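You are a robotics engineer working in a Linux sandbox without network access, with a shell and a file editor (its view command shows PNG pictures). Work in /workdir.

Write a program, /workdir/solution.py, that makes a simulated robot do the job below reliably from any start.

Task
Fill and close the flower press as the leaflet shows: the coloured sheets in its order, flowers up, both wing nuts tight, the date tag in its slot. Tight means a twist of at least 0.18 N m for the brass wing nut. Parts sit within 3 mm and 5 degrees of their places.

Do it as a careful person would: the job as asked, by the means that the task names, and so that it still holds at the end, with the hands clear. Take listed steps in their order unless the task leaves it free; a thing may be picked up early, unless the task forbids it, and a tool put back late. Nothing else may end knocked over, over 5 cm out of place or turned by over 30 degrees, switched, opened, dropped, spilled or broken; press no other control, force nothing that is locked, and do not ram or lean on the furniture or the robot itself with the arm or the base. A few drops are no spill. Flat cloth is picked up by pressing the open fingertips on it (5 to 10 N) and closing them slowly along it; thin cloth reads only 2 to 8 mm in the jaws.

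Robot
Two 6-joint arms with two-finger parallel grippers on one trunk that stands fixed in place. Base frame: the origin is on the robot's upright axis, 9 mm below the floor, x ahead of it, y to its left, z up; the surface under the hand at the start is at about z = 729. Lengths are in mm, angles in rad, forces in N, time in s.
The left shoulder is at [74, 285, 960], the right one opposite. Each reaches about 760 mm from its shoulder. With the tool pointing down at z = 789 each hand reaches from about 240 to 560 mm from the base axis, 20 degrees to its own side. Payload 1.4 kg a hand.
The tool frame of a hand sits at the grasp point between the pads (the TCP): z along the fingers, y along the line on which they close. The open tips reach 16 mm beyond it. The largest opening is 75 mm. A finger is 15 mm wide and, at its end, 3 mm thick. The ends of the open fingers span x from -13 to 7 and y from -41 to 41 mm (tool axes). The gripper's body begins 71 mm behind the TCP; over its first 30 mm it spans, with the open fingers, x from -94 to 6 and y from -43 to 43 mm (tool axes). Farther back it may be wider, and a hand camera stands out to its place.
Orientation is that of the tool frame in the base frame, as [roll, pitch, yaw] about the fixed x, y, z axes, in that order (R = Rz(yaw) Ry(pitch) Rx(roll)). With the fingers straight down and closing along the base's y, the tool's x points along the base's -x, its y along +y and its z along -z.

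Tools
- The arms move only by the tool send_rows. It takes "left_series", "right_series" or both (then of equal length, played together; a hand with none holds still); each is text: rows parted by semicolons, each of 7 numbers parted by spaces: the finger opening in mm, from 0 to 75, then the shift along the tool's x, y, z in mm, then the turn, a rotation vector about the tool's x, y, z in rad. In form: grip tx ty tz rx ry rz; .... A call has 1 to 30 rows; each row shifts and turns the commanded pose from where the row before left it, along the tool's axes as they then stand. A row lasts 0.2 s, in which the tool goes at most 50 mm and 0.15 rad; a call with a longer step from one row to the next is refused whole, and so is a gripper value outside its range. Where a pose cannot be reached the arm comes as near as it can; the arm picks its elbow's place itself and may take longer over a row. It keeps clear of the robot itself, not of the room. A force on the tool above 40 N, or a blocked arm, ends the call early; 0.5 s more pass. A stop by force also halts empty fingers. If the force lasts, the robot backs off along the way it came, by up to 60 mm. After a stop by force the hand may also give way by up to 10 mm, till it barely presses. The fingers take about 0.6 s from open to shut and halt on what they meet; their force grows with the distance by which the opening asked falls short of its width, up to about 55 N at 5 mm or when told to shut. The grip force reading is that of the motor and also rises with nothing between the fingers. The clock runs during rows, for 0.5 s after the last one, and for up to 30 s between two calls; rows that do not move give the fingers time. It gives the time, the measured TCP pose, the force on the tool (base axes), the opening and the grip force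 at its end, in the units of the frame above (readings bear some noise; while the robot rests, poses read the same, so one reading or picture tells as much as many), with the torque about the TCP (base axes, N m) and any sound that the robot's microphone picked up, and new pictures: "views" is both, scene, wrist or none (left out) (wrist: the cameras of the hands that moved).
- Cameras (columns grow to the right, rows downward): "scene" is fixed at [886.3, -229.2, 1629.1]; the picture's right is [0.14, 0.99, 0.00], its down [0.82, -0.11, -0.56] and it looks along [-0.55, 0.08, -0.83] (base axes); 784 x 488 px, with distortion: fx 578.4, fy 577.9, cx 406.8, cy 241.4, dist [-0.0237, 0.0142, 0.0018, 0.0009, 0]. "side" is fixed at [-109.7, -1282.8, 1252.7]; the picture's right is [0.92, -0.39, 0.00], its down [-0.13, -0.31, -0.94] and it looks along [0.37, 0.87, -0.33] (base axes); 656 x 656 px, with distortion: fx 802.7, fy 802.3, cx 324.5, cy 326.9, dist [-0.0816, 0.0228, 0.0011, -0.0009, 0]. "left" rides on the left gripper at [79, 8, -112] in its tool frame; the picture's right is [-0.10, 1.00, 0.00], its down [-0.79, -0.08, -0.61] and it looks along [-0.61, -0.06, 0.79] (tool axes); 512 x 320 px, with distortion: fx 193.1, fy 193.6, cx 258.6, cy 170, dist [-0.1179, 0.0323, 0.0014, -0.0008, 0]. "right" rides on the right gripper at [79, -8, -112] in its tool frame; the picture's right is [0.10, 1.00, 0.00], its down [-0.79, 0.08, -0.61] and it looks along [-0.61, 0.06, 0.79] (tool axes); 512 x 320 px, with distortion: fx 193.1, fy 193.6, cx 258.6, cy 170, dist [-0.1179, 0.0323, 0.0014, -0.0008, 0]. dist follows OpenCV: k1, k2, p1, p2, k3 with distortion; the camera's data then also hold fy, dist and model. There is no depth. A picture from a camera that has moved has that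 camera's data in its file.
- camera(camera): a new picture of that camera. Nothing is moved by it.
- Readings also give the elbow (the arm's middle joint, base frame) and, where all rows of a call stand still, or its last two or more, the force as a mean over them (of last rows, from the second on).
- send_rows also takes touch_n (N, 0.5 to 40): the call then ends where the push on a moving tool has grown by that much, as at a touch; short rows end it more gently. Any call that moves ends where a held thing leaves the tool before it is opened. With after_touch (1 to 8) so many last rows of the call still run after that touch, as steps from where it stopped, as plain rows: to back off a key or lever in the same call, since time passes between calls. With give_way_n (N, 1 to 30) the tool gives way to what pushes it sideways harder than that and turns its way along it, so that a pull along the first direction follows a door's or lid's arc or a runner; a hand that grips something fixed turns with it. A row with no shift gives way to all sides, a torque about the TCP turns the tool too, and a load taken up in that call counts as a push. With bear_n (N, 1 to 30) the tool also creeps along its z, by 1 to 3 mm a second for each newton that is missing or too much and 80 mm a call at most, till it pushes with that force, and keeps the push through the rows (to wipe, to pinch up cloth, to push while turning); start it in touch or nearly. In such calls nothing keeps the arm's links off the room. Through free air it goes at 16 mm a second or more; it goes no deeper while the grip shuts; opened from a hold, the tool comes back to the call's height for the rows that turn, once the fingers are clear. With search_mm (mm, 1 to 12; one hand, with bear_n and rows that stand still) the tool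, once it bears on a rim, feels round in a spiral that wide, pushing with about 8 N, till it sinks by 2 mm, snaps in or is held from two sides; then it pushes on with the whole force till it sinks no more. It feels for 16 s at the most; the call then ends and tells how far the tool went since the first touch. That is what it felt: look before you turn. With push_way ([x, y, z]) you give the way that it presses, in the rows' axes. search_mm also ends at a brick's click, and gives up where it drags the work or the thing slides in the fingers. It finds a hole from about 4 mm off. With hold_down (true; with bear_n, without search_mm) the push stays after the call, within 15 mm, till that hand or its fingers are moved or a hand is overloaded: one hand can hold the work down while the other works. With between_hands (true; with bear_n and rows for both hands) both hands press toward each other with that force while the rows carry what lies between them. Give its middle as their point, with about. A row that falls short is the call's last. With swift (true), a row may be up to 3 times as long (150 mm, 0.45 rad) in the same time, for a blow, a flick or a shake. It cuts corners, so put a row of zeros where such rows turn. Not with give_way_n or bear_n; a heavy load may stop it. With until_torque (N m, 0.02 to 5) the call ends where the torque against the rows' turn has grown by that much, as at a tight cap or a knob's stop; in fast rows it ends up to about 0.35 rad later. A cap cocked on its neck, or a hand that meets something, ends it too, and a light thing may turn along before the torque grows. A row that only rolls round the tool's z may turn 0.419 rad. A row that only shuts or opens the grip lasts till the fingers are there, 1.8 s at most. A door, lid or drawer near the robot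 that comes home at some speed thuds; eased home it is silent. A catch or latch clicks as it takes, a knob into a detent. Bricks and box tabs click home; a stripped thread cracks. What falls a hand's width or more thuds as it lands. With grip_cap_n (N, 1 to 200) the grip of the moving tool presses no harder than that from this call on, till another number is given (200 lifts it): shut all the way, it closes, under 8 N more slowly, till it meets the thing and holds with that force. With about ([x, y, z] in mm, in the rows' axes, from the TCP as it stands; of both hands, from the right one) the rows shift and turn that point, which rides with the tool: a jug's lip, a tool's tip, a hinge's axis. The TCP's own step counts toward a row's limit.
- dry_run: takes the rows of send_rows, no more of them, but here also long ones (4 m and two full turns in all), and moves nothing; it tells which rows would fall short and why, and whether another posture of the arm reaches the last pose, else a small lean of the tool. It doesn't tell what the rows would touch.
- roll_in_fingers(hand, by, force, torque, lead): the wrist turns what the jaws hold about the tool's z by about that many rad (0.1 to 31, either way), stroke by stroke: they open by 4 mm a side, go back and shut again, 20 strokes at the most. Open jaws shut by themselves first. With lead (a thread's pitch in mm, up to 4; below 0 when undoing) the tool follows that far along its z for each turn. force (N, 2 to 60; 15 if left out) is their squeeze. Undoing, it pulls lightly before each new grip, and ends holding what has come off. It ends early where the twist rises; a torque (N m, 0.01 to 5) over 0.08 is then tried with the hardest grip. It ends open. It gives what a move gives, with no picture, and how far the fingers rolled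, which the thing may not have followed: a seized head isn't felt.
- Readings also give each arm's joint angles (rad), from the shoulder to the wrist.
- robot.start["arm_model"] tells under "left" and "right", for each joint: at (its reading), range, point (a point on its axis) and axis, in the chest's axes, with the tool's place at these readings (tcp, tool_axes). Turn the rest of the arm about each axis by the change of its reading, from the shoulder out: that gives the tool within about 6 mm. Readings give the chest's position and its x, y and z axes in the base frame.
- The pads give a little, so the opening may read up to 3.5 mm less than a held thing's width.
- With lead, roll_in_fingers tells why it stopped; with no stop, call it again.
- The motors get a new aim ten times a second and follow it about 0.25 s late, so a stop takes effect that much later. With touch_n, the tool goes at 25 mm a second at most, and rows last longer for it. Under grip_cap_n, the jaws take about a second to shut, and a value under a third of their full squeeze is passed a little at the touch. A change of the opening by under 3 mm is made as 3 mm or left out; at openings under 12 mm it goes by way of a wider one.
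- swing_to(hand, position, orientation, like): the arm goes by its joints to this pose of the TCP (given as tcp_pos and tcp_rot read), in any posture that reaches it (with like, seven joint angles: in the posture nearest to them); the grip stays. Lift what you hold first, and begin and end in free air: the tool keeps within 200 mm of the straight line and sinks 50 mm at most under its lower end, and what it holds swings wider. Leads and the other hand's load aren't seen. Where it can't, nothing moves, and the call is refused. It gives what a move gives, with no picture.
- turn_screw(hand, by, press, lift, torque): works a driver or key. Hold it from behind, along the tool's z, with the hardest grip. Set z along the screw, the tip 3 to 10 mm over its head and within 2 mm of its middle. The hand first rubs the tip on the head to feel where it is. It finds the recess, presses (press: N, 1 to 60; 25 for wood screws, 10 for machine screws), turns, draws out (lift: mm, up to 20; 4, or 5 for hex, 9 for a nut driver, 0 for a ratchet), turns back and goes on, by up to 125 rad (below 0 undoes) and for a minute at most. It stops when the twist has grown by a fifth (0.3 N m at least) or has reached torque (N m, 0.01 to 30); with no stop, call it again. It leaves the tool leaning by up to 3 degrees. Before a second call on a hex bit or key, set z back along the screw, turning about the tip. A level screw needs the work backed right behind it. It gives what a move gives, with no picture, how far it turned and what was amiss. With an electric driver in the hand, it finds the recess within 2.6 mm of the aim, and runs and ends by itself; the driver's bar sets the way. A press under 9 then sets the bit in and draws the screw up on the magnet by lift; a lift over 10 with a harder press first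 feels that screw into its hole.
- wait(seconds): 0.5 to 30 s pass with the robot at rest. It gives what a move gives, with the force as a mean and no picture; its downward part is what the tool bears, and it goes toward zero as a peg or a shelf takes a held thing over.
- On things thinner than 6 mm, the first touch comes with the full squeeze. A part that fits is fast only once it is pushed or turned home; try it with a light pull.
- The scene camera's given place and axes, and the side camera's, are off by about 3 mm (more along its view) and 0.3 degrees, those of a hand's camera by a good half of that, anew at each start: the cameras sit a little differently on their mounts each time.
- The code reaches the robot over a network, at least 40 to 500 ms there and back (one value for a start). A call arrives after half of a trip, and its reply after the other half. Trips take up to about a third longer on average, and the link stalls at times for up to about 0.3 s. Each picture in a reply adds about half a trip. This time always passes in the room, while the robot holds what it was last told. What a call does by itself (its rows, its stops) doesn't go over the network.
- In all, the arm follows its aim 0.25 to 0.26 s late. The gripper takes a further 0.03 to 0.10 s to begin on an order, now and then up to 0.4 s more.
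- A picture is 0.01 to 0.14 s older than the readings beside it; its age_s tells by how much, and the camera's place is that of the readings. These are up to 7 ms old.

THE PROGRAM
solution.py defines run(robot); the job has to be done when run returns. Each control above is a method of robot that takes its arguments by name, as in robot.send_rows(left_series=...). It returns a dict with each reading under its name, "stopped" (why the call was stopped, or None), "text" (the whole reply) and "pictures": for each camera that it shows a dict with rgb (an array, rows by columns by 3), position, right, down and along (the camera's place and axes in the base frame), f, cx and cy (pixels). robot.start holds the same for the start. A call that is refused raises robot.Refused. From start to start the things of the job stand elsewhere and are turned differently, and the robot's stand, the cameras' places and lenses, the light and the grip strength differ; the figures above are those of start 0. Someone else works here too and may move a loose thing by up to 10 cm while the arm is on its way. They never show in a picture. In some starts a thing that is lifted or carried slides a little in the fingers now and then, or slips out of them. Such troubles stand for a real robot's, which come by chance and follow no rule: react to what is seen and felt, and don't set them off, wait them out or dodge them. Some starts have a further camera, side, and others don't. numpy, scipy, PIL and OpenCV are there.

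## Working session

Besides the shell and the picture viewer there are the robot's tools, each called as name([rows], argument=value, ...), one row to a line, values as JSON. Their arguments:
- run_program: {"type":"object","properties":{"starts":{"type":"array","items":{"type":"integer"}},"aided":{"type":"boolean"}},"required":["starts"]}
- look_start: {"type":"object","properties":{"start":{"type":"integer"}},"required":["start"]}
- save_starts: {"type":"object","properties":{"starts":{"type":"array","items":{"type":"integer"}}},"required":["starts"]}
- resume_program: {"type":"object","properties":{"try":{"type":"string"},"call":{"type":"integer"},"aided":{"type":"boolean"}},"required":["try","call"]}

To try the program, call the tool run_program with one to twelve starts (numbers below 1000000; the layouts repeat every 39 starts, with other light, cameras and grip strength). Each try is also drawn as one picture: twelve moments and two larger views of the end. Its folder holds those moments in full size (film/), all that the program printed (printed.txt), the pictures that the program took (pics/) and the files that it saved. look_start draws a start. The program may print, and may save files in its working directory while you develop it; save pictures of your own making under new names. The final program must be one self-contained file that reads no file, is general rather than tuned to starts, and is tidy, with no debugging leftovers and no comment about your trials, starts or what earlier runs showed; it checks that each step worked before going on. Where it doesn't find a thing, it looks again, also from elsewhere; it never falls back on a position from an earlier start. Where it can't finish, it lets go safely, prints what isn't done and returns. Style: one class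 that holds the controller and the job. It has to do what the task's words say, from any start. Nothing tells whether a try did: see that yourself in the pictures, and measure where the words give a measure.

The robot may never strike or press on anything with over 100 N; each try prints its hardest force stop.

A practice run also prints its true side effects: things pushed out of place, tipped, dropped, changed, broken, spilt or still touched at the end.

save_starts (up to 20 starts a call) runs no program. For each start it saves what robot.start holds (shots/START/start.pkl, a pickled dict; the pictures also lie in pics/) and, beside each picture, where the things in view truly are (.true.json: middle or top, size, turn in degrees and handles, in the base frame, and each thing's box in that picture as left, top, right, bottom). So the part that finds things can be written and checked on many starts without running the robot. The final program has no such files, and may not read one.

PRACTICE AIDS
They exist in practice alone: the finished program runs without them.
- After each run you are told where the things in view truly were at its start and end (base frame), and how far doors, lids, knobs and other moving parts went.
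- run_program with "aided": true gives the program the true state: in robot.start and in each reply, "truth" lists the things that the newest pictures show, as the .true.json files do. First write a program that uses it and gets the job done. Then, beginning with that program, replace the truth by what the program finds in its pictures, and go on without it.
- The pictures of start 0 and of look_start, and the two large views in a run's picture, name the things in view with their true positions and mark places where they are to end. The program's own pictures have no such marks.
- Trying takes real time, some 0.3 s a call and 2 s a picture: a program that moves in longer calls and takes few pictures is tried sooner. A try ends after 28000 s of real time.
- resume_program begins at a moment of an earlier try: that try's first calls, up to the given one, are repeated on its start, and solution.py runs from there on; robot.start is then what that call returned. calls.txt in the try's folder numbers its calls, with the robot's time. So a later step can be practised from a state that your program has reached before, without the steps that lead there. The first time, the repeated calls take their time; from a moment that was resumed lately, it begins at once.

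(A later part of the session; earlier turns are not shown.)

```bash
cd /workdir && wc -l src/*.py && cat src/a_geom.py src/c_kit.py src/d_ctrl.py
```

```text
  132 src/a_geom.py
  226 src/b_vision.py
  284 src/c_kit.py
  285 src/d_ctrl.py
  295 src/e_look.py
  212 src/f_plan.py
  332 src/g_job.py
    4 src/z_run.py
 1770 total
"""Fills and closes the flower press.

All work is planned in the frame of the tray: its origin is under the middle of the press, on the
tray's top, with x away from the robot, y along the press and z up (mm). The arms' readings are too
rough for the fits, so each hand takes its true place from the edges that its camera sees.
"""
from contextlib import contextmanager, suppress
from functools import lru_cache
from itertools import chain, islice, permutations, product, takewhile
from types import SimpleNamespace

import cv2
import numpy as np
from scipy.ndimage import binary_fill_holes
from scipy.spatial.transform import Rotation

inv, norm, rad = np.linalg.inv, np.linalg.norm, np.radians
HANDS = ("left", "right")


# ---------------------------------------------------------------- rigid motions

def pose(shift=(0, 0, 0), turn=(0, 0, 0)):
    """A 4 x 4 pose from a shift and a turn (a matrix or a rotation vector)."""
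    turn = np.asarray(turn, float)
    out = np.eye(4)
    out[:3, :3] = turn if turn.ndim == 2 else cv2.Rodrigues(turn)[0]
    out[:3, 3] = shift
    return out


def flat(x, y, z, yaw=0.0):
    return pose((x, y, z), (0, 0, yaw))


def carry(frame, points):
    return np.asarray(points, float) @ frame[:3, :3].T + frame[:3, 3]


def unit(vector):
    return vector / norm(vector)


def turn_of(frame):
    return Rotation.from_matrix(frame[:3, :3]).as_rotvec()


def yaw_of(frame):
    return np.arctan2(frame[1, 0] - frame[0, 1], frame[0, 0] + frame[1, 1])


def tilt_of(frame):
    return np.arccos(np.clip(frame[2, 2], -1, 1))


def wrap(angle, period=2 * np.pi):
    return (angle + period / 2) % period - period / 2


def gap(goal, now):
    """The shift and the turn, both in the outer axes, that lead from one pose to another."""
    return np.r_[goal[:3, 3] - now[:3, 3], turn_of(goal[:3, :3] @ now[:3, :3].T)]


def nudge(frame, step):
    """A pose shifted, and turned about its own origin, in the outer axes."""
    step = np.r_[step, np.zeros(6 - len(step))]
    return pose(frame[:3, 3] + step[:3], cv2.Rodrigues(step[3:])[0] @ frame[:3, :3])


def raised(frame, height):
    return nudge(frame, (0, 0, height))


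def at_height(frame, z):
    return raised(frame, z - frame[2, 3])


def hand_down(place, yaw, pitch=0.0, lean=0.0):
    """A tool pose with the fingers down. At yaw 0 the camera is on the robot's side; pitch turns
    about the closing line and lowers the camera, lean lowers the finger on the tool's +y side."""
    return pose(place, Rotation.from_euler("ZXY", [yaw, -lean, np.pi - pitch]).as_matrix())


# ---------------------------------------------------------------- arm kinematics

def arm_linkage(model, chest):
    keep = [i for i, axis in enumerate(model["axis"]) if norm(axis) > 0.5]
    axes = np.array(model["axis"], float)[keep] @ chest[:3, :3].T
    tool = pose(model["tcp"], Rotation.from_matrix(np.transpose(model["tool_axes"])).as_matrix())
    return SimpleNamespace(
        keep=keep, axes=axes / norm(axes, axis=1)[:, None], tool=chest @ tool,
        points=carry(chest, np.array(model["point"])[keep]),
        at=np.array(model["at"])[keep], limits=np.array(model["range"])[keep])


def forward(linkage, joints):
    """The tool's pose and the arm's Jacobian at these joint angles."""
    frame, axes, points = np.eye(4), [], []
    for axis, point, angle in zip(linkage.axes, linkage.points, joints - linkage.at):
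        axes.append(frame[:3, :3] @ axis)
        points.append(carry(frame, point))
        turn = cv2.Rodrigues(axis * angle)[0]
        frame = frame @ pose(point - turn @ point, turn)
    frame = frame @ linkage.tool
    return frame, np.c_[np.cross(axes, frame[:3, 3] - points), axes].T


def joints_for(linkage, goal):
    """Joint angles of the elbow-up posture at a tool pose (base frame); out of reach, the arm is
    straight. The three middle axes are parallel and the last two meet in the wrist."""
    axes, points = linkage.axes, linkage.points
    spin = lambda k, angle: cv2.Rodrigues(axes[k] * angle)[0]
    angle = lambda k, a, b: np.arctan2(np.linalg.det([axes[k], a, b]), a @ b - (a @ axes[k]) * (b @ axes[k]))
    whole = goal @ inv(linkage.tool)
    wrist = points[5] + axes[5] * ((points[4] - points[5]) @ axes[5])
    out = carry(whole, wrist) - points[0]
    heading = angle(0, wrist - points[0], out)
    out, turn = spin(0, -heading) @ out + points[0], spin(0, -heading) @ whole[:3, :3]
    aside = np.arcsin(np.clip(axes[1] @ turn @ axes[5], -1, 1)) - np.arcsin(axes[1] @ axes[5])
    aside *= np.sign(np.linalg.det([axes[4], axes[5], axes[1]]))
    pitch = angle(1, spin(4, aside) @ axes[5], turn @ axes[5])
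    roll = angle(5, axes[4], spin(4, -aside) @ spin(1, -pitch) @ turn @ axes[4])
    links = np.array([points[2] - points[1], points[3] - points[2],
                      out - spin(1, pitch) @ (wrist - points[3]) - points[1]])
    upper, fore, span = links - np.outer(links @ axes[1], axes[1])
    bent = angle(1, upper, fore)
    cosine = (span @ span - upper @ upper - fore @ fore) / (2 * norm(upper) * norm(fore))
    elbow = np.sign(bent) * np.arccos(np.clip(cosine, -1, 1)) - bent
    shoulder = angle(1, upper + spin(1, elbow) @ fore, span)
    middle = np.array([shoulder, elbow, pitch - shoulder - elbow]) * np.sign(axes[1:4] @ axes[1])
    return wrap(linkage.at + np.r_[heading, middle, aside, roll])


# ---------------------------------------------------------------- shapes of the kit and the hand

RAIL_TOP, BASE_TOP, STUD_TOP, STUD_Y, TABLE = 10.0, 14.0, 74.3, 78.0, -9.0
TABLE_NEAR, TRAY_NEAR, TRAY_FAR = -210.0, -178.0, 201.0
RACK_X, RACK_Y, PEG_X = (-123.0, -33.0, 57.0, 147.0), 245.0, -113.0
THREAD_START, THREAD_PITCH, SLOT_DEPTH = 62.5, 1.0, 9.0
TAG_HOLDER = np.array([(PEG_X - 9, -24, 0), (PEG_X + 9, 24, 9.9)])
SIZES = {"spacer": (52, 180, 4), "sheet": (52, 180, 1.8), "top": (60, 200, 12), "base": (60, 200, BASE_TOP),
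         "washer": (22, 22, 3), "nut": (13, 31, 15), "tag": (4, 34, 50)}
PLATES = ("spacer", "sheet", "top")
SHEET_COLOURS = ("yellow", "green", "pink", "blue")
PLATE_COLOURS = ("wood",) + SHEET_COLOURS


def part_edges(kind, colour):
    z = SIZES[kind][2]
    if kind in ("spacer", "sheet"):
        end = np.array([(26, -90), (26, 90), (3.5, 90), (3.5, 74.5), (-3.5, 74.5), (-3.5, 90), (-26, 90)])
        return np.vstack([level_line(side * end, z + 0.6, colour, z) for side in (1, -1)])
    if kind == "top":
        holes = [level_line(circle(3.4, 10, 0, y)[::-1], z, colour, trim=0) for y in (STUD_Y, -STUD_Y)]
        return np.vstack(holes + [level_line(rectangle(-30, 30, -100, 100), z, colour, z, trim=7),
                                  level_line(rectangle(-2.3, 2.3, -17.3, 17.3)[::-1], z, colour)])
    if kind == "base":
        return np.vstack([level_line([(30 * s, -66 * s), (30 * s, 66 * s)], z, colour, z) for s in (1, -1)])
    return np.zeros((0, 13))


def part_pieces(kind):
    """A part as the corners of convex bodies."""
    turned = lambda *rings: np.array([(x, y, z) for radius, z in rings for x, y in circle(radius, 24)[1:]])
    upright = lambda shape, half: np.array([(x, y, z) for y, z in shape for x in (-half, half)])
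    if kind == "nut":
        wing = np.array([(6, 0.3), (12, 4.4), (15.2, 8.7), (15.1, 12.8), (13.4, 15), (10, 15), (6.9, 11.4), (4.8, 7.2)])
        return [turned((6.05, 0), (5.35, 7.9)), upright(wing, 1), upright(wing * (-1, 1), 1)]
    if kind == "washer":
        return [turned((10.9, 0), (10.9, 3))]
    if kind == "tag":
        return [upright([(side * y, z) for y, z in ((15.5, 0), (17, 4), (17, 42), (9, 50)) for side in (1, -1)], 2)]
    x, y, z = SIZES[kind]
    return [box_points((-x / 2, -y / 2, 0), (x / 2, y / 2, z), 500)]


def new_part(kind, colour, frame, state="loose"):
    """A part's origin is the middle of its underside. It is loose, held, placed or lost."""
    half, pieces = np.array(SIZES[kind]) * (0.5, 0.5, 0), part_pieces(kind)
    low, high = -half, half + (0, 0, SIZES[kind][2])
    skin = box_points(low, high, 5) if kind in PLATES else np.vstack(
        [piece * k + piece.mean(0) * (1 - k) for piece in pieces for k in (1, 0.5)])
    return SimpleNamespace(
        kind=kind, colour=colour, name=f"{colour} sheet" if kind == "sheet" else kind, pose=frame, state=state,
        edges=part_edges(kind, colour), pieces=pieces, skin=skin, low=low, high=high, relaid=False, mishaps=0)


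def middle_of(part):
    return carry(part.pose, (part.low + part.high) / 2)


def corners_of(part, frame=None):
    return carry(part.pose if frame is None else frame, np.vstack(part.pieces))


def facing(part):
    """The way that points up when a part lies flat."""
    return part.pose[:3, 0] * np.copysign(1, part.pose[2, 0]) if part.kind == "tag" else part.pose[:3, 2]


def slope_of(part):
    return np.arccos(np.clip(facing(part)[2], -1, 1))


def ends_off(part, frame):
    """How far the two ends that must fit, over the studs or into the slot, are from a pose."""
    ends = np.outer((1, -1), (0, STUD_Y if part.kind in PLATES else 17 if part.kind == "tag" else 0, 0))
    return carry(part.pose, ends) - carry(frame, ends)


def tray_boxes():
    """The table, the tray and what is fixed to it, as the low and high corners of boxes."""
    boxes = [((TABLE_NEAR, -900, -60), (900, 900, TABLE)), ((TRAY_NEAR - 1.5, -360, -20), (TRAY_FAR + 1.5, 360, 0)), TAG_HOLDER]
    halves = [((TRAY_NEAR, 348, 0), (TRAY_FAR, 360, 16)), ((-38.3, 70.5, 0), (38.3, 108.3, 8)),
              ((-118, 50, 0), (-108, 60, 9)), ((-3, STUD_Y - 3, 0), (3, STUD_Y + 3, STUD_TOP))]
    halves += [((near, y - 4, 0), (far, y + 4, RAIL_TOP))
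               for near, far, y in ((57, 198, 50), (-160, 184, RACK_Y - 50), (-160, 184, RACK_Y + 50))]
    return np.sort(np.vstack([boxes, halves, np.multiply(halves, (1, -1, 1))]), axis=1)


def box_distance(points, low, high):
    """The distance of points from a box, below zero inside it."""
    beyond = np.maximum(low - points, points - high)
    return norm(np.maximum(beyond, 0), axis=-1) + np.minimum(beyond.max(-1), 0)


def tray_edges():
    """What is fixed to the tray: its rims, the rails, the cradle of the press, the tag's holder."""
    lines = [level_line(rectangle(-122, -104, -24, 24), 10, "pale", 10),
             level_line([(TRAY_NEAR, 340), (TRAY_NEAR, -340)], 0, "light", 9, step=5),
             level_line([(TRAY_FAR, -340), (TRAY_FAR, 340)], 0, "light", 9, step=5)]
    cradle = np.array([(31, 70.5), (38.3, 70.5), (38.3, 108.3), (-38.3, 108.3), (-38.3, 70.5), (-31, 70.5)])
    for side in (1, -1):
        lines.append(level_line(side * cradle, 8, "pale", 8))
        lines.append(level_line(side * np.array([(-165, 348), (165, 348)]), 16, "pink", 16, step=6))
        lines.append(level_line(side * np.array([(165, 360), (-165, 360)]), 16, "pink", 16, step=6))
        for near, far, y in ((-160, 184, -RACK_Y), (57, 195, 0), (-160, 184, RACK_Y)):
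            y += 50 * side
            lines.append(level_line(rectangle(near, far, y - 4, y + 4), RAIL_TOP, "pale", 10))
    return np.vstack(lines)


FINGER_Z = (15, 8, 0, -10, -20, -30, -40, -50)
FINGER_THICKNESS = (1.9, 3.4, 4.85, 6.45, 9.95, 14.2, 18.3, 22.3)
FINGER_BACK = (-4.2, -10.6, -17.4, -24, -32, -48, -63, -82)
FINGER_FRONT, FINGER_TIP = 8.2, 16.0


def finger_edges(opening):
    """The fingers' outline as their own camera sees it (tool frame)."""
    lines = []
    for side in (1, -1):
        outer = [(FINGER_FRONT, side * (opening / 2 + t), z) for z, t in zip(FINGER_Z, FINGER_THICKNESS)]
        inner = [(x, side * (opening / 2 + 0.14), z) for z, x in zip(FINGER_Z[:4], FINGER_BACK)]
        lines.append(edge_line(outer, "dark", face=(-side, 0, 0), step=2, trim=0))
        if opening > 20:
            lines.append(edge_line(inner, "dark", face=(0, -1, 0), step=4, trim=0))
    return np.vstack(lines)


def finger_points(opening, side):
    """Corners of one finger (tool frame)."""
    rows = zip((FINGER_TIP,) + FINGER_Z[1:] + (-66,), FINGER_THICKNESS + (23,), FINGER_BACK + (-94,))
    return np.array([(x, side * (opening / 2 + y), z) for z, thickness, back in rows
                     for x in (7.2, back) for y in (0, thickness)])


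def box_points(low, high, step):
    axes = [np.linspace(a, b, int(np.ceil((b - a) / step)) + 1) for a, b in zip(low, high)]
    return np.stack(np.meshgrid(*axes, indexing="ij"), -1).reshape(-1, 3)


@lru_cache
def hand_points(opening):
    """Points all over a hand (tool frame), and the room that each of them should have."""
    points = [box_points((-94, -46, -101), (8, 46, -71), 6), box_points((-80, -38, -240), (-5, 38, -101), 20),
              box_points((0, -12, -132), (74, 12, -112), 8), box_points((70, -22, -138), (102, 22, -104), 6)]
    for z in np.r_[FINGER_TIP:0:-2, 0:-66:-5]:
        thickness, back = (np.interp(-z, np.negative(FINGER_Z + (-56,)), sizes)
                           for sizes in (FINGER_THICKNESS + (23,), FINGER_BACK + (-94,)))
        finger = box_points((back, opening / 2, z), (7, opening / 2 + thickness, z), 2.5 if z > 0 else 5)
        points += [finger, finger * (1, -1, 1)]
    points = np.vstack(points)
    return points, 0.3 + 0.05 * (FINGER_TIP - points[:, 2]).clip(0, 130)


def grip_pose(point, yaw, pitch, lean, under):
    """The tool pose whose pads are centred on a point, with their lowest corner so far under it."""
    pad = np.array([(7, -14), (7, FINGER_TIP), (-3.5, FINGER_TIP), (-17.4, 0)])
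    heights = -pad @ (np.sin(pitch), np.cos(pitch))
    first = heights.argmin()
    ends = [[np.interp(heights[first] + under, heights[first::way] + 1e-6 * np.arange(len(pad[first::way])), c)
             for c in pad[first::way].T] for way in (1, -1)]
    x, z = np.mean(ends, 0)
    return hand_down(point, yaw, pitch, lean) @ pose((-x, 0, -z))


def hull_of(view, points):
    return cv2.convexHull(np.clip(project(view, points), -2000, 2000).round().astype(np.int32))


def blank(view, points, margin=3):
    """Marks what a convex body covers as not to be looked at."""
    hull = hull_of(view, points)
    cv2.fillConvexPoly(view.free, hull, 0)
    if margin:
        cv2.polylines(view.free, [hull], True, 0, 2 * margin)


def blank_hand(view, tool, opening, margin=3):
    for side in (1, -1):
        corners = carry(tool, finger_points(opening, side))
        for first in range(0, len(corners) - 4, 4):
            blank(view, corners[first:first + 8], margin)
    blank(view, carry(tool, box_points((-94, -62, -105), (8, 62, -66), 40)), margin)


def bare_tray():
    points = box_points((-170, -340, 0), (195, 340, 0), 7)
    x, y = points[:, 0], abs(points[:, 1])
    return points[((y > 115) & (y < 148)) | ((x < -48) & (y < 148)) | (x < -160) | (x > 185)]


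def balance(view, points=bare_tray(), grey=None):
    """Scales the colours so that the bare tray, where it is seen most steeply, is of the standard
< truncated lines 337-446 >
...ue pose has beyond its reading: the joints' zeros, an offset
# of the tool, an offset of the whole arm, sag with reach, and a rest that changes as the arm moves.
ERROR_SPREAD = np.r_[0.02, 0.02, 0.03, 0.05, 0.05, 0.05, [2] * 3, [0.02] * 3, [6] * 3, [0.01] * 3,
                     [0.01] * 3, [0.9] * 3, [0.006] * 3]
GRIP_FORCE = {"sheet": 5, "spacer": 7, "top": 30, "washer": 20, "nut": 20, "tag": 40}
LEEWAY = {"sheet": 0.85, "spacer": 0.85, "top": 0.7, "washer": 0.7, "nut": 0.55, "tag": 0.7}
LEAFLET_ORDER = ("spacer", "pink sheet", "spacer", "yellow sheet", "spacer", "blue sheet", "spacer",
                 "green sheet", "spacer", "top", "washer", "washer", "nut", "nut", "tag")


class FlowerPress:
    """A step that fails raises RuntimeError; it is then planned anew from what the cameras show.
    LookupError ends the job."""

    def __init__(self, robot):
        self.robot, self.reply = robot, robot.start
        self.random = np.random.default_rng(1)
        self.chest = pose(robot.start["chest position"], np.transpose(robot.start["chest axes"]))
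        self.fixed_cameras = [name for name in robot.start["pictures"] if name not in HANDS]
        self.tray = flat(450, 0, TABLE_HEIGHT)  # Until the tray is found, this serves only to park the arms.
        self.fixed, self.boxes = tray_edges(), tray_boxes()
        self.parts, self.stack_top, self.todo = [], BASE_TOP, list(LEAFLET_ORDER)
        self.arms, self.knocks = [self.new_arm(name) for name in HANDS], 0

    def new_arm(self, name):
        start = self.robot.start
        arm = SimpleNamespace(
            name=name, side=1 if name == "left" else -1, linkage=arm_linkage(start["arm_model"][name], self.chest),
            error=np.zeros(len(ERROR_SPREAD)), doubt=np.diag(ERROR_SPREAD ** 2), joints=None,
            lead=np.zeros(6), held=None, hold=None, width=0, origin=None, grey=None, parked=False)
        self.take_readings(arm)
        arm.aim, arm.grip = arm.read, min(arm.opening, 75.0)
        arm.told_mount = arm.mount = inv(arm.read) @ view_of(start["pictures"][name]).pose
        return arm

    # ------------------------------------------------------------ where a hand truly is

    def take_readings(self, arm):
        reading = lambda key: np.array(self.reply[f"{arm.name}_{key}"], float)
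        arm.read = pose(reading("tcp_pos"), Rotation.from_euler("xyz", reading("tcp_rot")).as_matrix())
        arm.opening, arm.force, arm.torque = float(reading("opening")), reading("contact_force"), reading("torque")
        joints = reading("joint angles")[arm.linkage.keep]
        if arm.joints is not None:
            keep = np.ones(len(arm.error))
            keep[-6:] = np.exp(-np.sqrt(norm(joints - arm.joints) / 0.4))
            arm.error = arm.error * keep
            arm.doubt = arm.doubt * np.outer(keep, keep) + np.diag((1 - keep ** 2) * ERROR_SPREAD ** 2)
        arm.joints = joints

    def error_map(self, arm, joints):
        """How each of the arm's error terms shifts and turns the tool (tray axes)."""
        tool, jacobian = forward(arm.linkage, joints)
        whole = np.eye(6)
        whole[:3, 3:] = np.cross(np.eye(3), tool[:3, 3] - self.tray[:3, 3]).T
        reach = norm((tool[:3, 3] - arm.linkage.points[0])[:2]) / 200 - 2
        terms = np.c_[jacobian, np.kron(np.eye(2), tool[:3, :3]), whole, jacobian[:, 1:4] * reach]
        return np.c_[np.kron(np.eye(2), self.tray[:3, :3].T) @ terms, np.eye(6)]

    def where(self, arm):
        return nudge(inv(self.tray) @ arm.read, self.error_map(arm, arm.joints) @ arm.error)

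    def reading_for(self, arm, goal, rounds=3):
        """The reading (base frame) at which the tool truly is at the goal."""
        reading = self.tray @ goal
        for _ in range(rounds):
            reading = self.tray @ nudge(goal, -self.error_map(arm, joints_for(arm.linkage, reading)) @ arm.error)
        return reading

    def shoulder(self, arm):
        return carry(inv(self.tray), arm.linkage.points[0])

    # ------------------------------------------------------------ where a hand can go

    def margin(self, arm, tool, opening=75):
        """How far (rad) the arm is from its limits at this pose; below zero if it can't get there."""
        def joint_margin(reading):
            joints, (low, high) = joints_for(arm.linkage, reading), arm.linkage.limits.T
            return min((joints - low).min(), (high - joints).min(), (joints[2] - 0.45) / 3)

        if joint_margin(self.tray @ tool) < -0.2:
            return -1.0
        reading = self.reading_for(arm, tool, 1)
        if self.body_room(arm, reading, opening) < 4 or self.body_room(arm, self.tray @ tool, opening) < 0:
            return -1.0
        return joint_margin(reading)

    def body_room(self, arm, tool, opening=75):
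        """How far a hand (base frame) is from the robot's beam, its own arm's foot and the other arm."""
        if tool[0, 3] > BEAM[1, 0] + 220:
            return np.inf
        points = carry(tool, hand_points(round(opening))[0])
        points = points[points[:, 0] < max(BEAM[1, 0] + 60, points[:, 0].min() + 1)]
        room = box_distance(carry(inv(self.chest), points), *BEAM)
        for other in self.arms:
            local = points - other.linkage.points[0]
            column = norm(local[:, :2], axis=1) - (48 if other is arm else 140)
            room = np.minimum.reduce([room, column, box_distance(local, *ARM_FOOT)])
        return room.min()

    def room(self, points, but=None, most=10):
        """The distance from each point to the nearest thing, as far as it matters."""
        room = np.minimum(np.minimum(-carry(inv(LEAFLET), points)[:, 0], 440 - points[:, 1]), most)
        low, high = points.min(0) - most, points.max(0) + most
        for box in self.boxes[(self.boxes[:, 0] < high).all(1) & (self.boxes[:, 1] > low).all(1)]:
            near = points[:, 2] < box[1, 2] + most
            room[near] = np.minimum(room[near], box_distance(points[near], *box))
        for part in self.parts:
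            if part is not but and part.state in ("loose", "placed"):
                middle, half = middle_of(part), abs(part.pose[:3, :3]) @ (part.high - part.low) / 2
                if (middle - half < high).all() and (middle + half > low).all():
                    near = points[:, 2] < middle[2] + half[2] + most
                    room[near] = np.minimum(room[near], box_distance(carry(inv(part.pose), points[near]), part.low, part.high))
        return room

    def clear(self, tool, opening, but=None):
        points, wanted = hand_points(round(opening))
        points = carry(tool, points)
        tips = points[wanted < 1]
        beside = np.vstack([tips + (x, y, 0) for x, y in product((-1.2, 1.2), repeat=2)])
        return self.room(beside, but).min() > 0.2 and (self.room(points, but) > wanted).all()

    def way_out(self, arm, tool, opening):
        """Stations from this pose up to where the hand is over everything, or None. The way bends
        toward the shoulder where reach is short, and away from it under the robot's beam."""
        level = SAFE_Z + (30 if arm.held and arm.held.kind == "tag" else 0)
        inward = unit(self.shoulder(arm)[:2] - tool[:2, 3])
        if carry(self.tray, tool[:3, 3])[0] < BEAM[1, 0] + 190:
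            bends = [(x, 0) for x in (0, 20, 40, 60, 90, 120)]
        else:
            bends = [d * inward for d in (0, 15, 30, 50)]
        lifted = at_height(tool, max(tool[2, 3], min(tool[2, 3] + 20, 65)))
        for bend in bends:
            top = at_height(nudge(tool, bend), max(level, tool[2, 3]))
            stations = [nudge(lifted, np.multiply(bend, 0.1)), at_height(top, max(lifted[2, 3], 65)), top]
            between = at_height(top, (stations[1][2, 3] + top[2, 3]) / 2)
            if all(self.margin(arm, station, opening) > 0.01 for station in (top, between, stations[1])):
                return stations
        return None

    # ------------------------------------------------------------ motion

    def send(self, arm, aims, grip=None, **options):
        """Plays a row for each aim (base frame). Returns why it stopped, or None."""
        todo = list(zip(aims, np.broadcast_to(np.clip(arm.grip if grip is None else grip, 0, 75), len(aims))))
        while todo:
            rows = []
            while todo and len(rows) < 30:
                aim, *beyond = self.line(arm.aim, todo[0][0], 245, 0.74)
                step, arm.aim, arm.grip = inv(arm.aim) @ aim, aim, float(todo[0][1])
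                rows.append(" ".join(f"{v:.5f}" for v in (arm.grip, *step[:3, 3], *turn_of(step))))
                todo = todo if beyond else todo[1:]
            self.reply = self.robot.send_rows(**{f"{arm.name}_series": "; ".join(rows)}, **options)
            self.take_readings(arm)
            stopped = self.reply["stopped"]
            if stopped:
                arm.aim, arm.lead = arm.read, np.zeros(6)
                if arm.held and "left the tool" in stopped:
                    self.part_with(arm)
                    self.set_grip(arm, min(arm.width + 6, 75))  # Or else the fingers may shut on a stud.
                self.knocks += not options and ("force" in stopped or "blocked" in stopped)
                if self.knocks == 4:
                    self.knocks += 1
                    raise LookupError("something unseen keeps stopping the arms")
                return stopped
            if "out of reach" in self.reply["text"]:
                arm.aim = nudge(arm.read, arm.lead)
        return None

    def part_with(self, arm):
        part, arm.held = arm.held, None
        part.pose, part.state = self.where(arm) @ arm.hold, "lost"

    def go(self, arm, aims, grip=None, **options):
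        stopped = self.send(arm, aims, grip, **options)
        if stopped:
            raise RuntimeError(f"the {arm.name} arm didn't finish a move ({stopped})")

    @staticmethod
    def line(start, end, speed, turn_speed=0.6):
        step = gap(end, start)
        count = int(max(norm(step[:3]) / speed, norm(step[3:]) / turn_speed) / 0.2) + 1
        return [nudge(start, step * (k + 1) / count) for k in range(count)]

    def sweep(self, arm, start, end, speed):
        """Aims between two readings, along which the joints turn evenly; the tool doesn't dip and
        keeps off the robot."""
        ends = [joints_for(arm.linkage, reading) for reading in (start, end)]
        way = [forward(arm.linkage, joints)[0] for joints in np.linspace(*ends, 9)]
        longest = max(max(norm(s[:3]) / speed, norm(s[3:]) / 0.7) for s in map(gap, way[1:], way))
        way = [forward(arm.linkage, joints)[0] for joints in np.linspace(*ends, int(40 * longest) + 2)[1:-1]]
        way = [at_height(aim, max(aim[2, 3], min(start[2, 3], end[2, 3]))) for aim in way]
        outward = lambda aim: (nudge(aim, (x, 0)) for x in range(0, 400, 10))
        return [next(out for out in outward(aim) if self.body_room(arm, out) > 10) for aim in way] + [end]

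    def rising(self, arm):
        now, aims = self.where(arm), [arm.aim]
        stations = self.way_out(arm, now, arm.opening) or [at_height(now, max(now[2, 3], SAFE_Z))]
        for station, speed in zip(stations, (70, 150, 150)):
            if norm(gap(station, now)) > 3:
                aims += self.line(aims[-1], nudge(self.reading_for(arm, station), arm.lead), speed)
        return aims[1:] or aims

    def landing(self, arm, goal):
        """Aims that come down on the goal with every joint turning the same way each time, so that
        friction and play leave the hand behind its aim by nearly the same amount: its lead."""
        aim = nudge(self.reading_for(arm, goal), arm.lead)
        joints, higher = (joints_for(arm.linkage, raised(aim, z)) for z in (0, 10))
        jacobian = forward(arm.linkage, joints)[1]
        above = (0, 0, 10, 0, 0, 0) + jacobian[:, 1] * np.clip(joints[1] - higher[1] - 0.024, -0.035, 0)
        aside = nudge(aim, above + jacobian @ (0.016, 0, 0, 0, 0.02, 0.03))
        return [aside, aside] + [nudge(aim, k * above) for k in (0.85, 0.55, 0.3, 0.12, 0, 0, 0)]

    def arrive(self, arm, aims, grip, gain):
        self.go(arm, aims, grip)
        view = self.look(arm)
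        arm.lead += gain * (gap(arm.aim, arm.read) - arm.lead)
        return view

    def land(self, arm, goal, gain=0.5):
        """Comes down on a goal nearby and looks."""
        aims = self.landing(arm, goal)
        return self.arrive(arm, self.line(arm.aim, aims[0], 80)[:-1] + aims, None, gain)

    def travel(self, arm, goal, grip=None):
        """Goes up, over everything on the tray and down to the goal, and looks."""
        for other in self.arms:
            if other is not arm:
                self.park(other)
        aims, speed = self.rising(arm), 150 if arm.held else 220
        grips, opening = [arm.grip] * len(aims), arm.opening if grip is None else grip
        stations = self.way_out(arm, goal, opening) or [at_height(goal, max(goal[2, 3], SAFE_Z))] * 3
        middle, top = (nudge(self.reading_for(arm, station), arm.lead) for station in stations[1:])
        level = arm.held and arm.held.kind in PLATES and norm(gap(top, aims[-1])[3:]) < 1
        aims += self.line(aims[-1], top, speed) if level else self.sweep(arm, aims[-1], top, speed)
        down = self.landing(arm, goal)
        aims += self.line(top, middle, 130) + self.line(middle, down[0], 130) + down[1:]
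        grips += [arm.grip if grip is None else grip] * (len(aims) - len(grips))
        arm.parked = False
        return self.arrive(arm, aims, grips, 1.0)

    def shift(self, arm, step, speed=25, **options):
        """Moves the aim by a step in the tray's axes."""
        now = self.where(arm)
        end = nudge(arm.aim, gap(self.reading_for(arm, nudge(now, step)), self.reading_for(arm, now)))
        self.go(arm, self.line(arm.aim, end, speed) + [end] * 3, **options)

    def set_grip(self, arm, opening, force=200):
        """Opens or shuts the fingers and waits till they rest."""
        self.go(arm, [arm.aim] * (1 if opening else 3), opening, grip_cap_n=force)
        for _ in range(6):
            before = arm.opening
            if abs(before - opening) < 2 or (not opening and self.reply[f"{arm.name}_grasp_force"] > min(0.8 * force, 30)):
                break
            self.go(arm, [arm.aim] * 2)
            if abs(arm.opening - before) < 0.4:
                break

    def park(self, arm):
        """Draws the arm up over its shoulder, where it is clear of the table and of the other arm."""
        if not arm.parked:
            aims = self.rising(arm)
            tucked = lambda heading: forward(arm.linkage, np.r_[heading, TUCKED])[0]
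            aims += self.sweep(arm, aims[-1], tucked(joints_for(arm.linkage, aims[-1])[0]), 235)
            x, y, _ = carry(self.tray, (TRAY_NEAR, 330 * arm.side, 0)) - arm.linkage.points[0]
            self.go(arm, aims + self.sweep(arm, aims[-1], tucked(np.arctan2(y, x) * arm.linkage.axes[0, 2]), 235))
            arm.parked = True
```

```bash
cd /workdir && cat src/f_plan.py
```

```text
    # ------------------------------------------------------------ planning

    @staticmethod
    def holds(part, rough):
        """Where a part can be held: cost, point, closing line, width, depths of the fingertips under
        the point, and the depth at which they are flush with the part's underside."""
        x_axis, y_axis, z_axis = part.pose[:3, :3].T
        half = part.high[2] / 2
        if part.kind in PLATES:
            holds = [(abs(y) / 30, (0, y, half), x_axis, 2 * part.high[0], (half + 5, half + 3, half), half)
                     for y in (0, 30, -30, 69, -69)]
        elif part.kind == "washer":
            holds = [(0, (0, 0, half), x_axis * np.cos(a) + y_axis * np.sin(a), 22, (4.5, half), half)
                     for a in rad(np.arange(0, 180, 30))] + [(6, (0, 0, half), z_axis, 3, (2,), None)] * rough
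        elif part.kind == "tag":
            holds = [(0, (0, 0, 40), x_axis, 4, (10,), None), (3, (0, 0, 34), y_axis, 34, (8, 2), 2)]
        else:
            flush = carry(part.pose, WING_TIPS)[2] - corners_of(part)[:, 2].min()
            holds = [(0, WING_TIPS, y_axis, 30.3, (7.5, 5, 3.5) if flush > 7 else (flush,), flush)]
            holds += [(1, (0, 0, 4.5), x_axis, 11.5, (3.5, 2, 0.5), None), (2, (0, 0, 4.5), z_axis, 9, (4.5, 3, 1.5), None),
                      (5, (0, 12, 11), x_axis, 2, (2.5, 1), None), (5, (0, -12, 11), x_axis, 2, (2.5, 1), None)] * rough
        return [(cost, carry(part.pose, point), *rest) for cost, point, *rest in holds]

    @staticmethod
    def attitudes(axis, slack):
        """Attitudes of the hand whose closing line is along an axis, or off it by multiples of the
        slack: (cost, yaw, pitch, lean), and the yaw and the lean that match the axis."""
        yaw, slope = np.arctan2(-axis[0], axis[1]), -np.arcsin(np.clip(axis[2], -1, 1))
        leans = [(4 * abs(k), slope + k * rad(0.75 * slack or 4.5)) for k in range(-2, 3) if abs(slope) < 0.7]
        leans += [(0.5, 0.0)] if 0.1 < abs(slope) < max(0.4, rad(2.2 * slack)) else []
        for pitch, (cost, lean), k in product((0, 12, -12, 24, -24, 34, -33, 44), leans, range(-2, 3) if slack else (0,)):
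            yield (cost + (pitch / 20) ** 2 + 4 * lean ** 2 + 1.5 * k ** 2, yaw + k * rad(slack), rad(pitch), lean), yaw, slope

    def grasps(self, part, most, rough):
        """Ways to take a part up to a cost, the handiest first, and shuffled the more the oftener it
        went wrong. Rough ones serve to lay it elsewhere: the fingers may turn it as they shut."""
        found = []
        for (cost, point, axis, width, unders, flush), side in product(self.holds(part, rough), (1, -1)):
            for (extra, *turn), yaw, slope in self.attitudes(side * axis, rough * (15 if width < 20 else 5)):
                settled = (yaw, turn[1], slope) if rough and width < 20 else turn
                if rough:
                    tilt = self.resting(part, inv(hand_down(point, *settled)) @ part.pose)[1]
                    extra += 8 * tilt if tilt < 0.7 and (unders[0] != flush or turn[1] < 0) else TWO_STEPS
                for k, play, aside in product(range(len(unders)), (14, 8), (0, 2.5, -2.5) if rough else (0,)):
                    found.append((cost + extra + 1.5 * k + (14 - play) / 2 + abs(aside),
                                  point, tuple(turn), settled, unders[k], aside, width, play, unders[k] == flush))
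        found = [(cost + self.random.uniform(0, part.mishaps), *rest) for cost, *rest in found if cost <= most]
        for cost, point, turn, settled, under, aside, width, play, flush in sorted(found, key=lambda grasp: grasp[0]):
            tool, held = (grip_pose(point, *angles, under) @ pose((aside, 0, 0)) for angles in (turn, settled))
            yield SimpleNamespace(
                part=part, grasp=inv(part.pose) @ tool, hold=inv(held) @ part.pose, turn=turn, rough=rough,
                cost=cost, width=width, opening=min(width + play, 75), flush=flush, press=2 * (flush and under < 4.5))

    def can_work(self, arm, tool, opening):
        return (self.margin(arm, tool, opening) > 0.06 and self.margin(arm, raised(tool, 22), opening) > 0.04
                and self.way_out(arm, tool, opening) is not None)

    def picks(self, part, most=np.inf, rough=False):
        """The grasps up to a cost that a hand has room and reach for, as the part lies."""
        arms = sorted(self.arms, key=lambda arm: norm(self.shoulder(arm) - part.pose[:3, 3]))
        done = set()
        for plan in self.grasps(part, most, rough):
            tool = part.pose @ plan.grasp
            for arm in arms:
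                if (arm.name, plan.turn) in done:
                    continue
                if self.margin(arm, tool, plan.opening) > 0.06:
                    if not all(self.clear(raised(tool, 2 * plan.flush), gape, part) for gape in (plan.opening, plan.width)):
                        break
                    if self.can_work(arm, tool, plan.opening):
                        yield SimpleNamespace(arm=arm, **vars(plan))
                if rough:
                    done.add((arm.name, plan.turn))

    def plan_fitting(self, part, seat, mouth, most=np.inf):
        """A pick with which the same hand can bring the part down over its seat from the height
        of the mouth, or None."""
        if part.kind == "nut" and tilt_of(part.pose) > 0.1:
            return None
        if part.kind in ("washer", "nut"):
            turns = [flat(0, 0, 0, yaw) for yaw in rad(np.arange(0, 360, 30))]
        else:
            turns = [flat(0, 0, 0, yaw) for yaw in ((0, np.pi) if part.kind == "spacer" or tilt_of(part.pose) > 1 else (0,))]
        if part.kind in ("sheet", "spacer") and most == np.inf:
            turns += [pose(turn=(0, lean, 0)) for lean in (-0.08, 0.08)]
        found = []
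        for plan in self.picks(part, most):
            if any(other.cost <= plan.cost for other in found):
                break
            tools = [at_height(seat, mouth) @ turn @ plan.grasp for turn in turns]
            ease = lambda tool: (min(self.margin(plan.arm, tool, plan.opening), 0.3) - 5 * tilt_of(tool @ inv(plan.grasp))
                                 - 0.05 * norm(gap(tool, part.pose @ plan.grasp)[3:]))
            for tool in sorted(tools, key=ease, reverse=True):
                if self.can_work(plan.arm, tool, plan.opening) and self.clear(raised(tool, -11), plan.opening, part):
                    plan.over = tool @ inv(plan.grasp)
                    plan.cost += 25 * max(0.14 - self.margin(plan.arm, tool, plan.opening), 0)
                    found.append(plan)
                    break
        return min(found, key=lambda plan: plan.cost, default=None)

    @contextmanager
    def supposing(self, part, frame):
        before, part.pose = part.pose, frame
        try:
            yield
        finally:
            part.pose = before

    def free_spots(self, arm, part):
        """Bare places on the tray, or on the rails for a plate; those in easy reach first."""
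        if part.kind in PLATES:
            spots, around = product(range(-123, 148, 30), (RACK_Y, -RACK_Y), (RAIL_TOP,)), ((-40, -95, 3), (40, 95, 3))
        else:
            spots = product(range(-130, 131, 50), np.outer((RACK_Y, 150, 115), (1, -1)).flat, (0,))
            around = (-28, -28, 7), (28, 28, 12)
        spots = [spot for spot in np.array(list(spots), float) if self.room(spot + box_points(*around, 4), part).min() > 2]
        return sorted(spots, key=lambda spot: abs(norm((spot - self.shoulder(arm))[:2]) - 340) - 0.2 * arm.side * spot[1])[:3]

    @staticmethod
    def resting(part, hold):
        """The hand's pitch at which a part so held is the most upright and level (the tag: the
        flattest), and by how much it is off then."""
        pitches = rad(np.arange(-34, 47, 2))
        ups = -np.c_[np.sin(pitches), 0 * pitches, np.cos(pitches)] @ hold[:3, :3]
        tilts = np.arccos(np.clip(abs(ups[:, 0]) if part.kind == "tag" else ups[:, 2], -1, 1))
        best = np.argmin(tilts + 0.5 * abs(ups[:, 1]) + 0.1 * abs(pitches))
        return pitches[best], tilts[best]

    def plan_relay(self, part, seat, mouth, most=np.inf):
        """A pick and a pose in easy reach from which the part can then be fitted, or else be stood
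        up next; or None."""
        for plan in islice(self.picks(part, most, rough=True), 8):
            pitch, tilt = self.resting(part, plan.hold)
            turns = [hand_down((0, 0, 0), rad(yaw), pitch) @ plan.hold for yaw in (0, 30, -30, 60, -60, 90, -90)]
            if part.kind in PLATES:
                turns = [nudge(turns[0], (0, 0, 0, 0, 0, yaw - yaw_of(turns[0]))) for yaw in (0, np.pi)]
            for spot, turn in product(self.free_spots(plan.arm, part), turns):
                frame = pose(spot, turn[:3, :3]) @ pose(-(part.low + part.high) / 2)
                plan.over = raised(frame, spot[2] + 1.5 - corners_of(part, frame)[:, 2].min())
                tool = plan.over @ inv(plan.hold)
                if self.can_work(plan.arm, tool, plan.opening) and self.clear(tool, plan.opening, part):
                    if tilt > 0.7 and part.kind in ("nut", "washer"):
                        hinge = np.cross((0, 0, 1), frame[:3, 2])
                        frame = nudge(frame, np.r_[0, 0, 0, hinge * max(1.66 - tilt, 0) / max(norm(hinge), 0.1)])
                    with self.supposing(part, raised(frame, spot[2] - corners_of(part, frame)[:, 2].min())):
                        if self.plan_fitting(part, seat, mouth) if part.kind == "tag" and tilt < 0.2 else (
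                                tilt < 0.7 or part.kind != "nut" or self.plan_relay(part, seat, mouth, TWO_STEPS / 2)):
                            return plan
        return None

    def drag_length(self, part, way, seat, mouth):
        """How far a plate is to slide along its rails to be easy to take, or else can slide."""
        ahead = box_points((0, part.low[1], 1), (10 + part.high[2] / 2, part.high[1], 1), 4) * (way, 1, 1)
        length = 0
        while length < 220:
            frame = nudge(part.pose, (way * (length + 4), 0))
            level = flat(*frame[:3, 3], wrap(yaw_of(frame), np.pi))
            if self.room(carry(level, ahead + (way * part.high[0], 0, 0)), part).min() < 0.5 or not self.borne(part, frame, 8 * way):
                break
            length += 4
            with self.supposing(part, nudge(frame, (-12 * way, 0))):
                if length % 20 == 0 and self.plan_fitting(part, seat, mouth, 2):
                    break
        return length

    def borne(self, part, frame, x):
        """Whether a plate at this pose has a support on both sides, so far ahead of its middle."""
        line = carry(nudge(frame, (x, 0)), box_points((0, part.low[1], 0), (0, part.high[1], 0), 4))
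        return all(half.min() < 1 for half in np.array_split(self.room(line, part), 2))

    def plan_drag(self, part, seat, mouth):
        """A way to slide a plate into reach with the shut fingers, or None. They hook behind its edge
        or, where that is too far, rest on its face, which takes it along only a short way."""
        way = 1 if carry(self.tray, part.pose[:3, 3])[0] < BEAM[1, 0] + 120 else -1
        most, face = self.drag_length(part, way, seat, mouth), carry(part.pose, (0, 0, part.high[2]))
        sideways = [(tilt, side * roll) for roll, tilt, side in product((90, 82), (15, 30, 40, 46, 52), (1, -1))]
        slants = [(True, *slant) for slant in sideways]
        slants += [(False, *slant) for slant in [(30, 0), (-24, 0), (-34, 0), (0, 90)] + sideways]
        for length, (hooked, tilt, roll), arm in product([n for n in (most, most / 2) if n >= 8], slants, self.arms):
            if hooked:
                slack, yaw = 3 + 4 * np.tan(rad(tilt + 11)), 0
                point = face - (way * (part.high[0] / max(abs(part.pose[0, 0]), 0.3) + slack), 0, 4)
            else:
                slack, yaw = 8, np.arctan2(*(face - self.shoulder(arm))[1::-1])
                point, length = face + (15 * way, 0, 0), min(length, 24)
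            tool = hand_down(point, yaw, rad(tilt)) @ pose(turn=(0, 0, rad(roll)))
            points = carry(tool, hand_points(0)[0])
            tool = nudge(tool, point - points[points[:, 2] < points[:, 2].min() + 0.1].mean(0))
            step = np.array([way * (length + slack + 4), 0, 0])
            if all(self.can_work(arm, t, 0) and self.clear(t, 0, part) for t in (tool, nudge(tool, step))):
                return SimpleNamespace(arm=arm, part=part, grasp=inv(part.pose) @ tool, opening=0, press=3 * (not hooked),
                                       step=step, over=nudge(part.pose, (way * length, 0)))
        return None

    def plan_stroke(self, nut):
        """An arm, its grasp on the nut's wing tips, and the nut's yaw before and after a stroke. Pitched
        by 12 degrees, the wrist stays over the stud; where that is too far out, the hand leans and
        makes shorter strokes."""
        found = []
        for arm, pitch, lean, twin in product(self.arms, (12, 24, 34, 44), (0, 6, -6, 12, -12, 18, -18), (-1, 0, 1)):
            grasp = grip_pose(WING_TIPS, 0, rad(pitch), rad(lean), 7.5 - abs(lean) / 6)
            yaws = wrap(yaw_of(nut.pose), np.pi) + twin * np.pi - rad(np.arange(0, 181, 10))
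            reaches = lambda tool: min(self.margin(arm, raised(tool, z), WINGS_OPEN) for z in (0, 20)) > 0.04
            tools = list(takewhile(reaches, (flat(*nut.pose[:3, 3], yaw) @ grasp for yaw in yaws)))
            if len(tools) > 2:
                merit = np.log(len(tools) - 1) - (pitch - 12) / 60 - (lean / 16) ** 2 - abs(lean) / 40 - arm.parked / 2
                found.append((merit, tools, arm, grasp, yaws[0], yaws[len(tools) - 1]))
        for _, tools, arm, *stroke in sorted(found, key=lambda plan: -plan[0]):
            if all(self.clear(tool, WINGS_OPEN, nut) and self.way_out(arm, tool, WINGS_OPEN) for tool in tools):
                return arm, *stroke
        raise RuntimeError("no hand can turn the nut")
```

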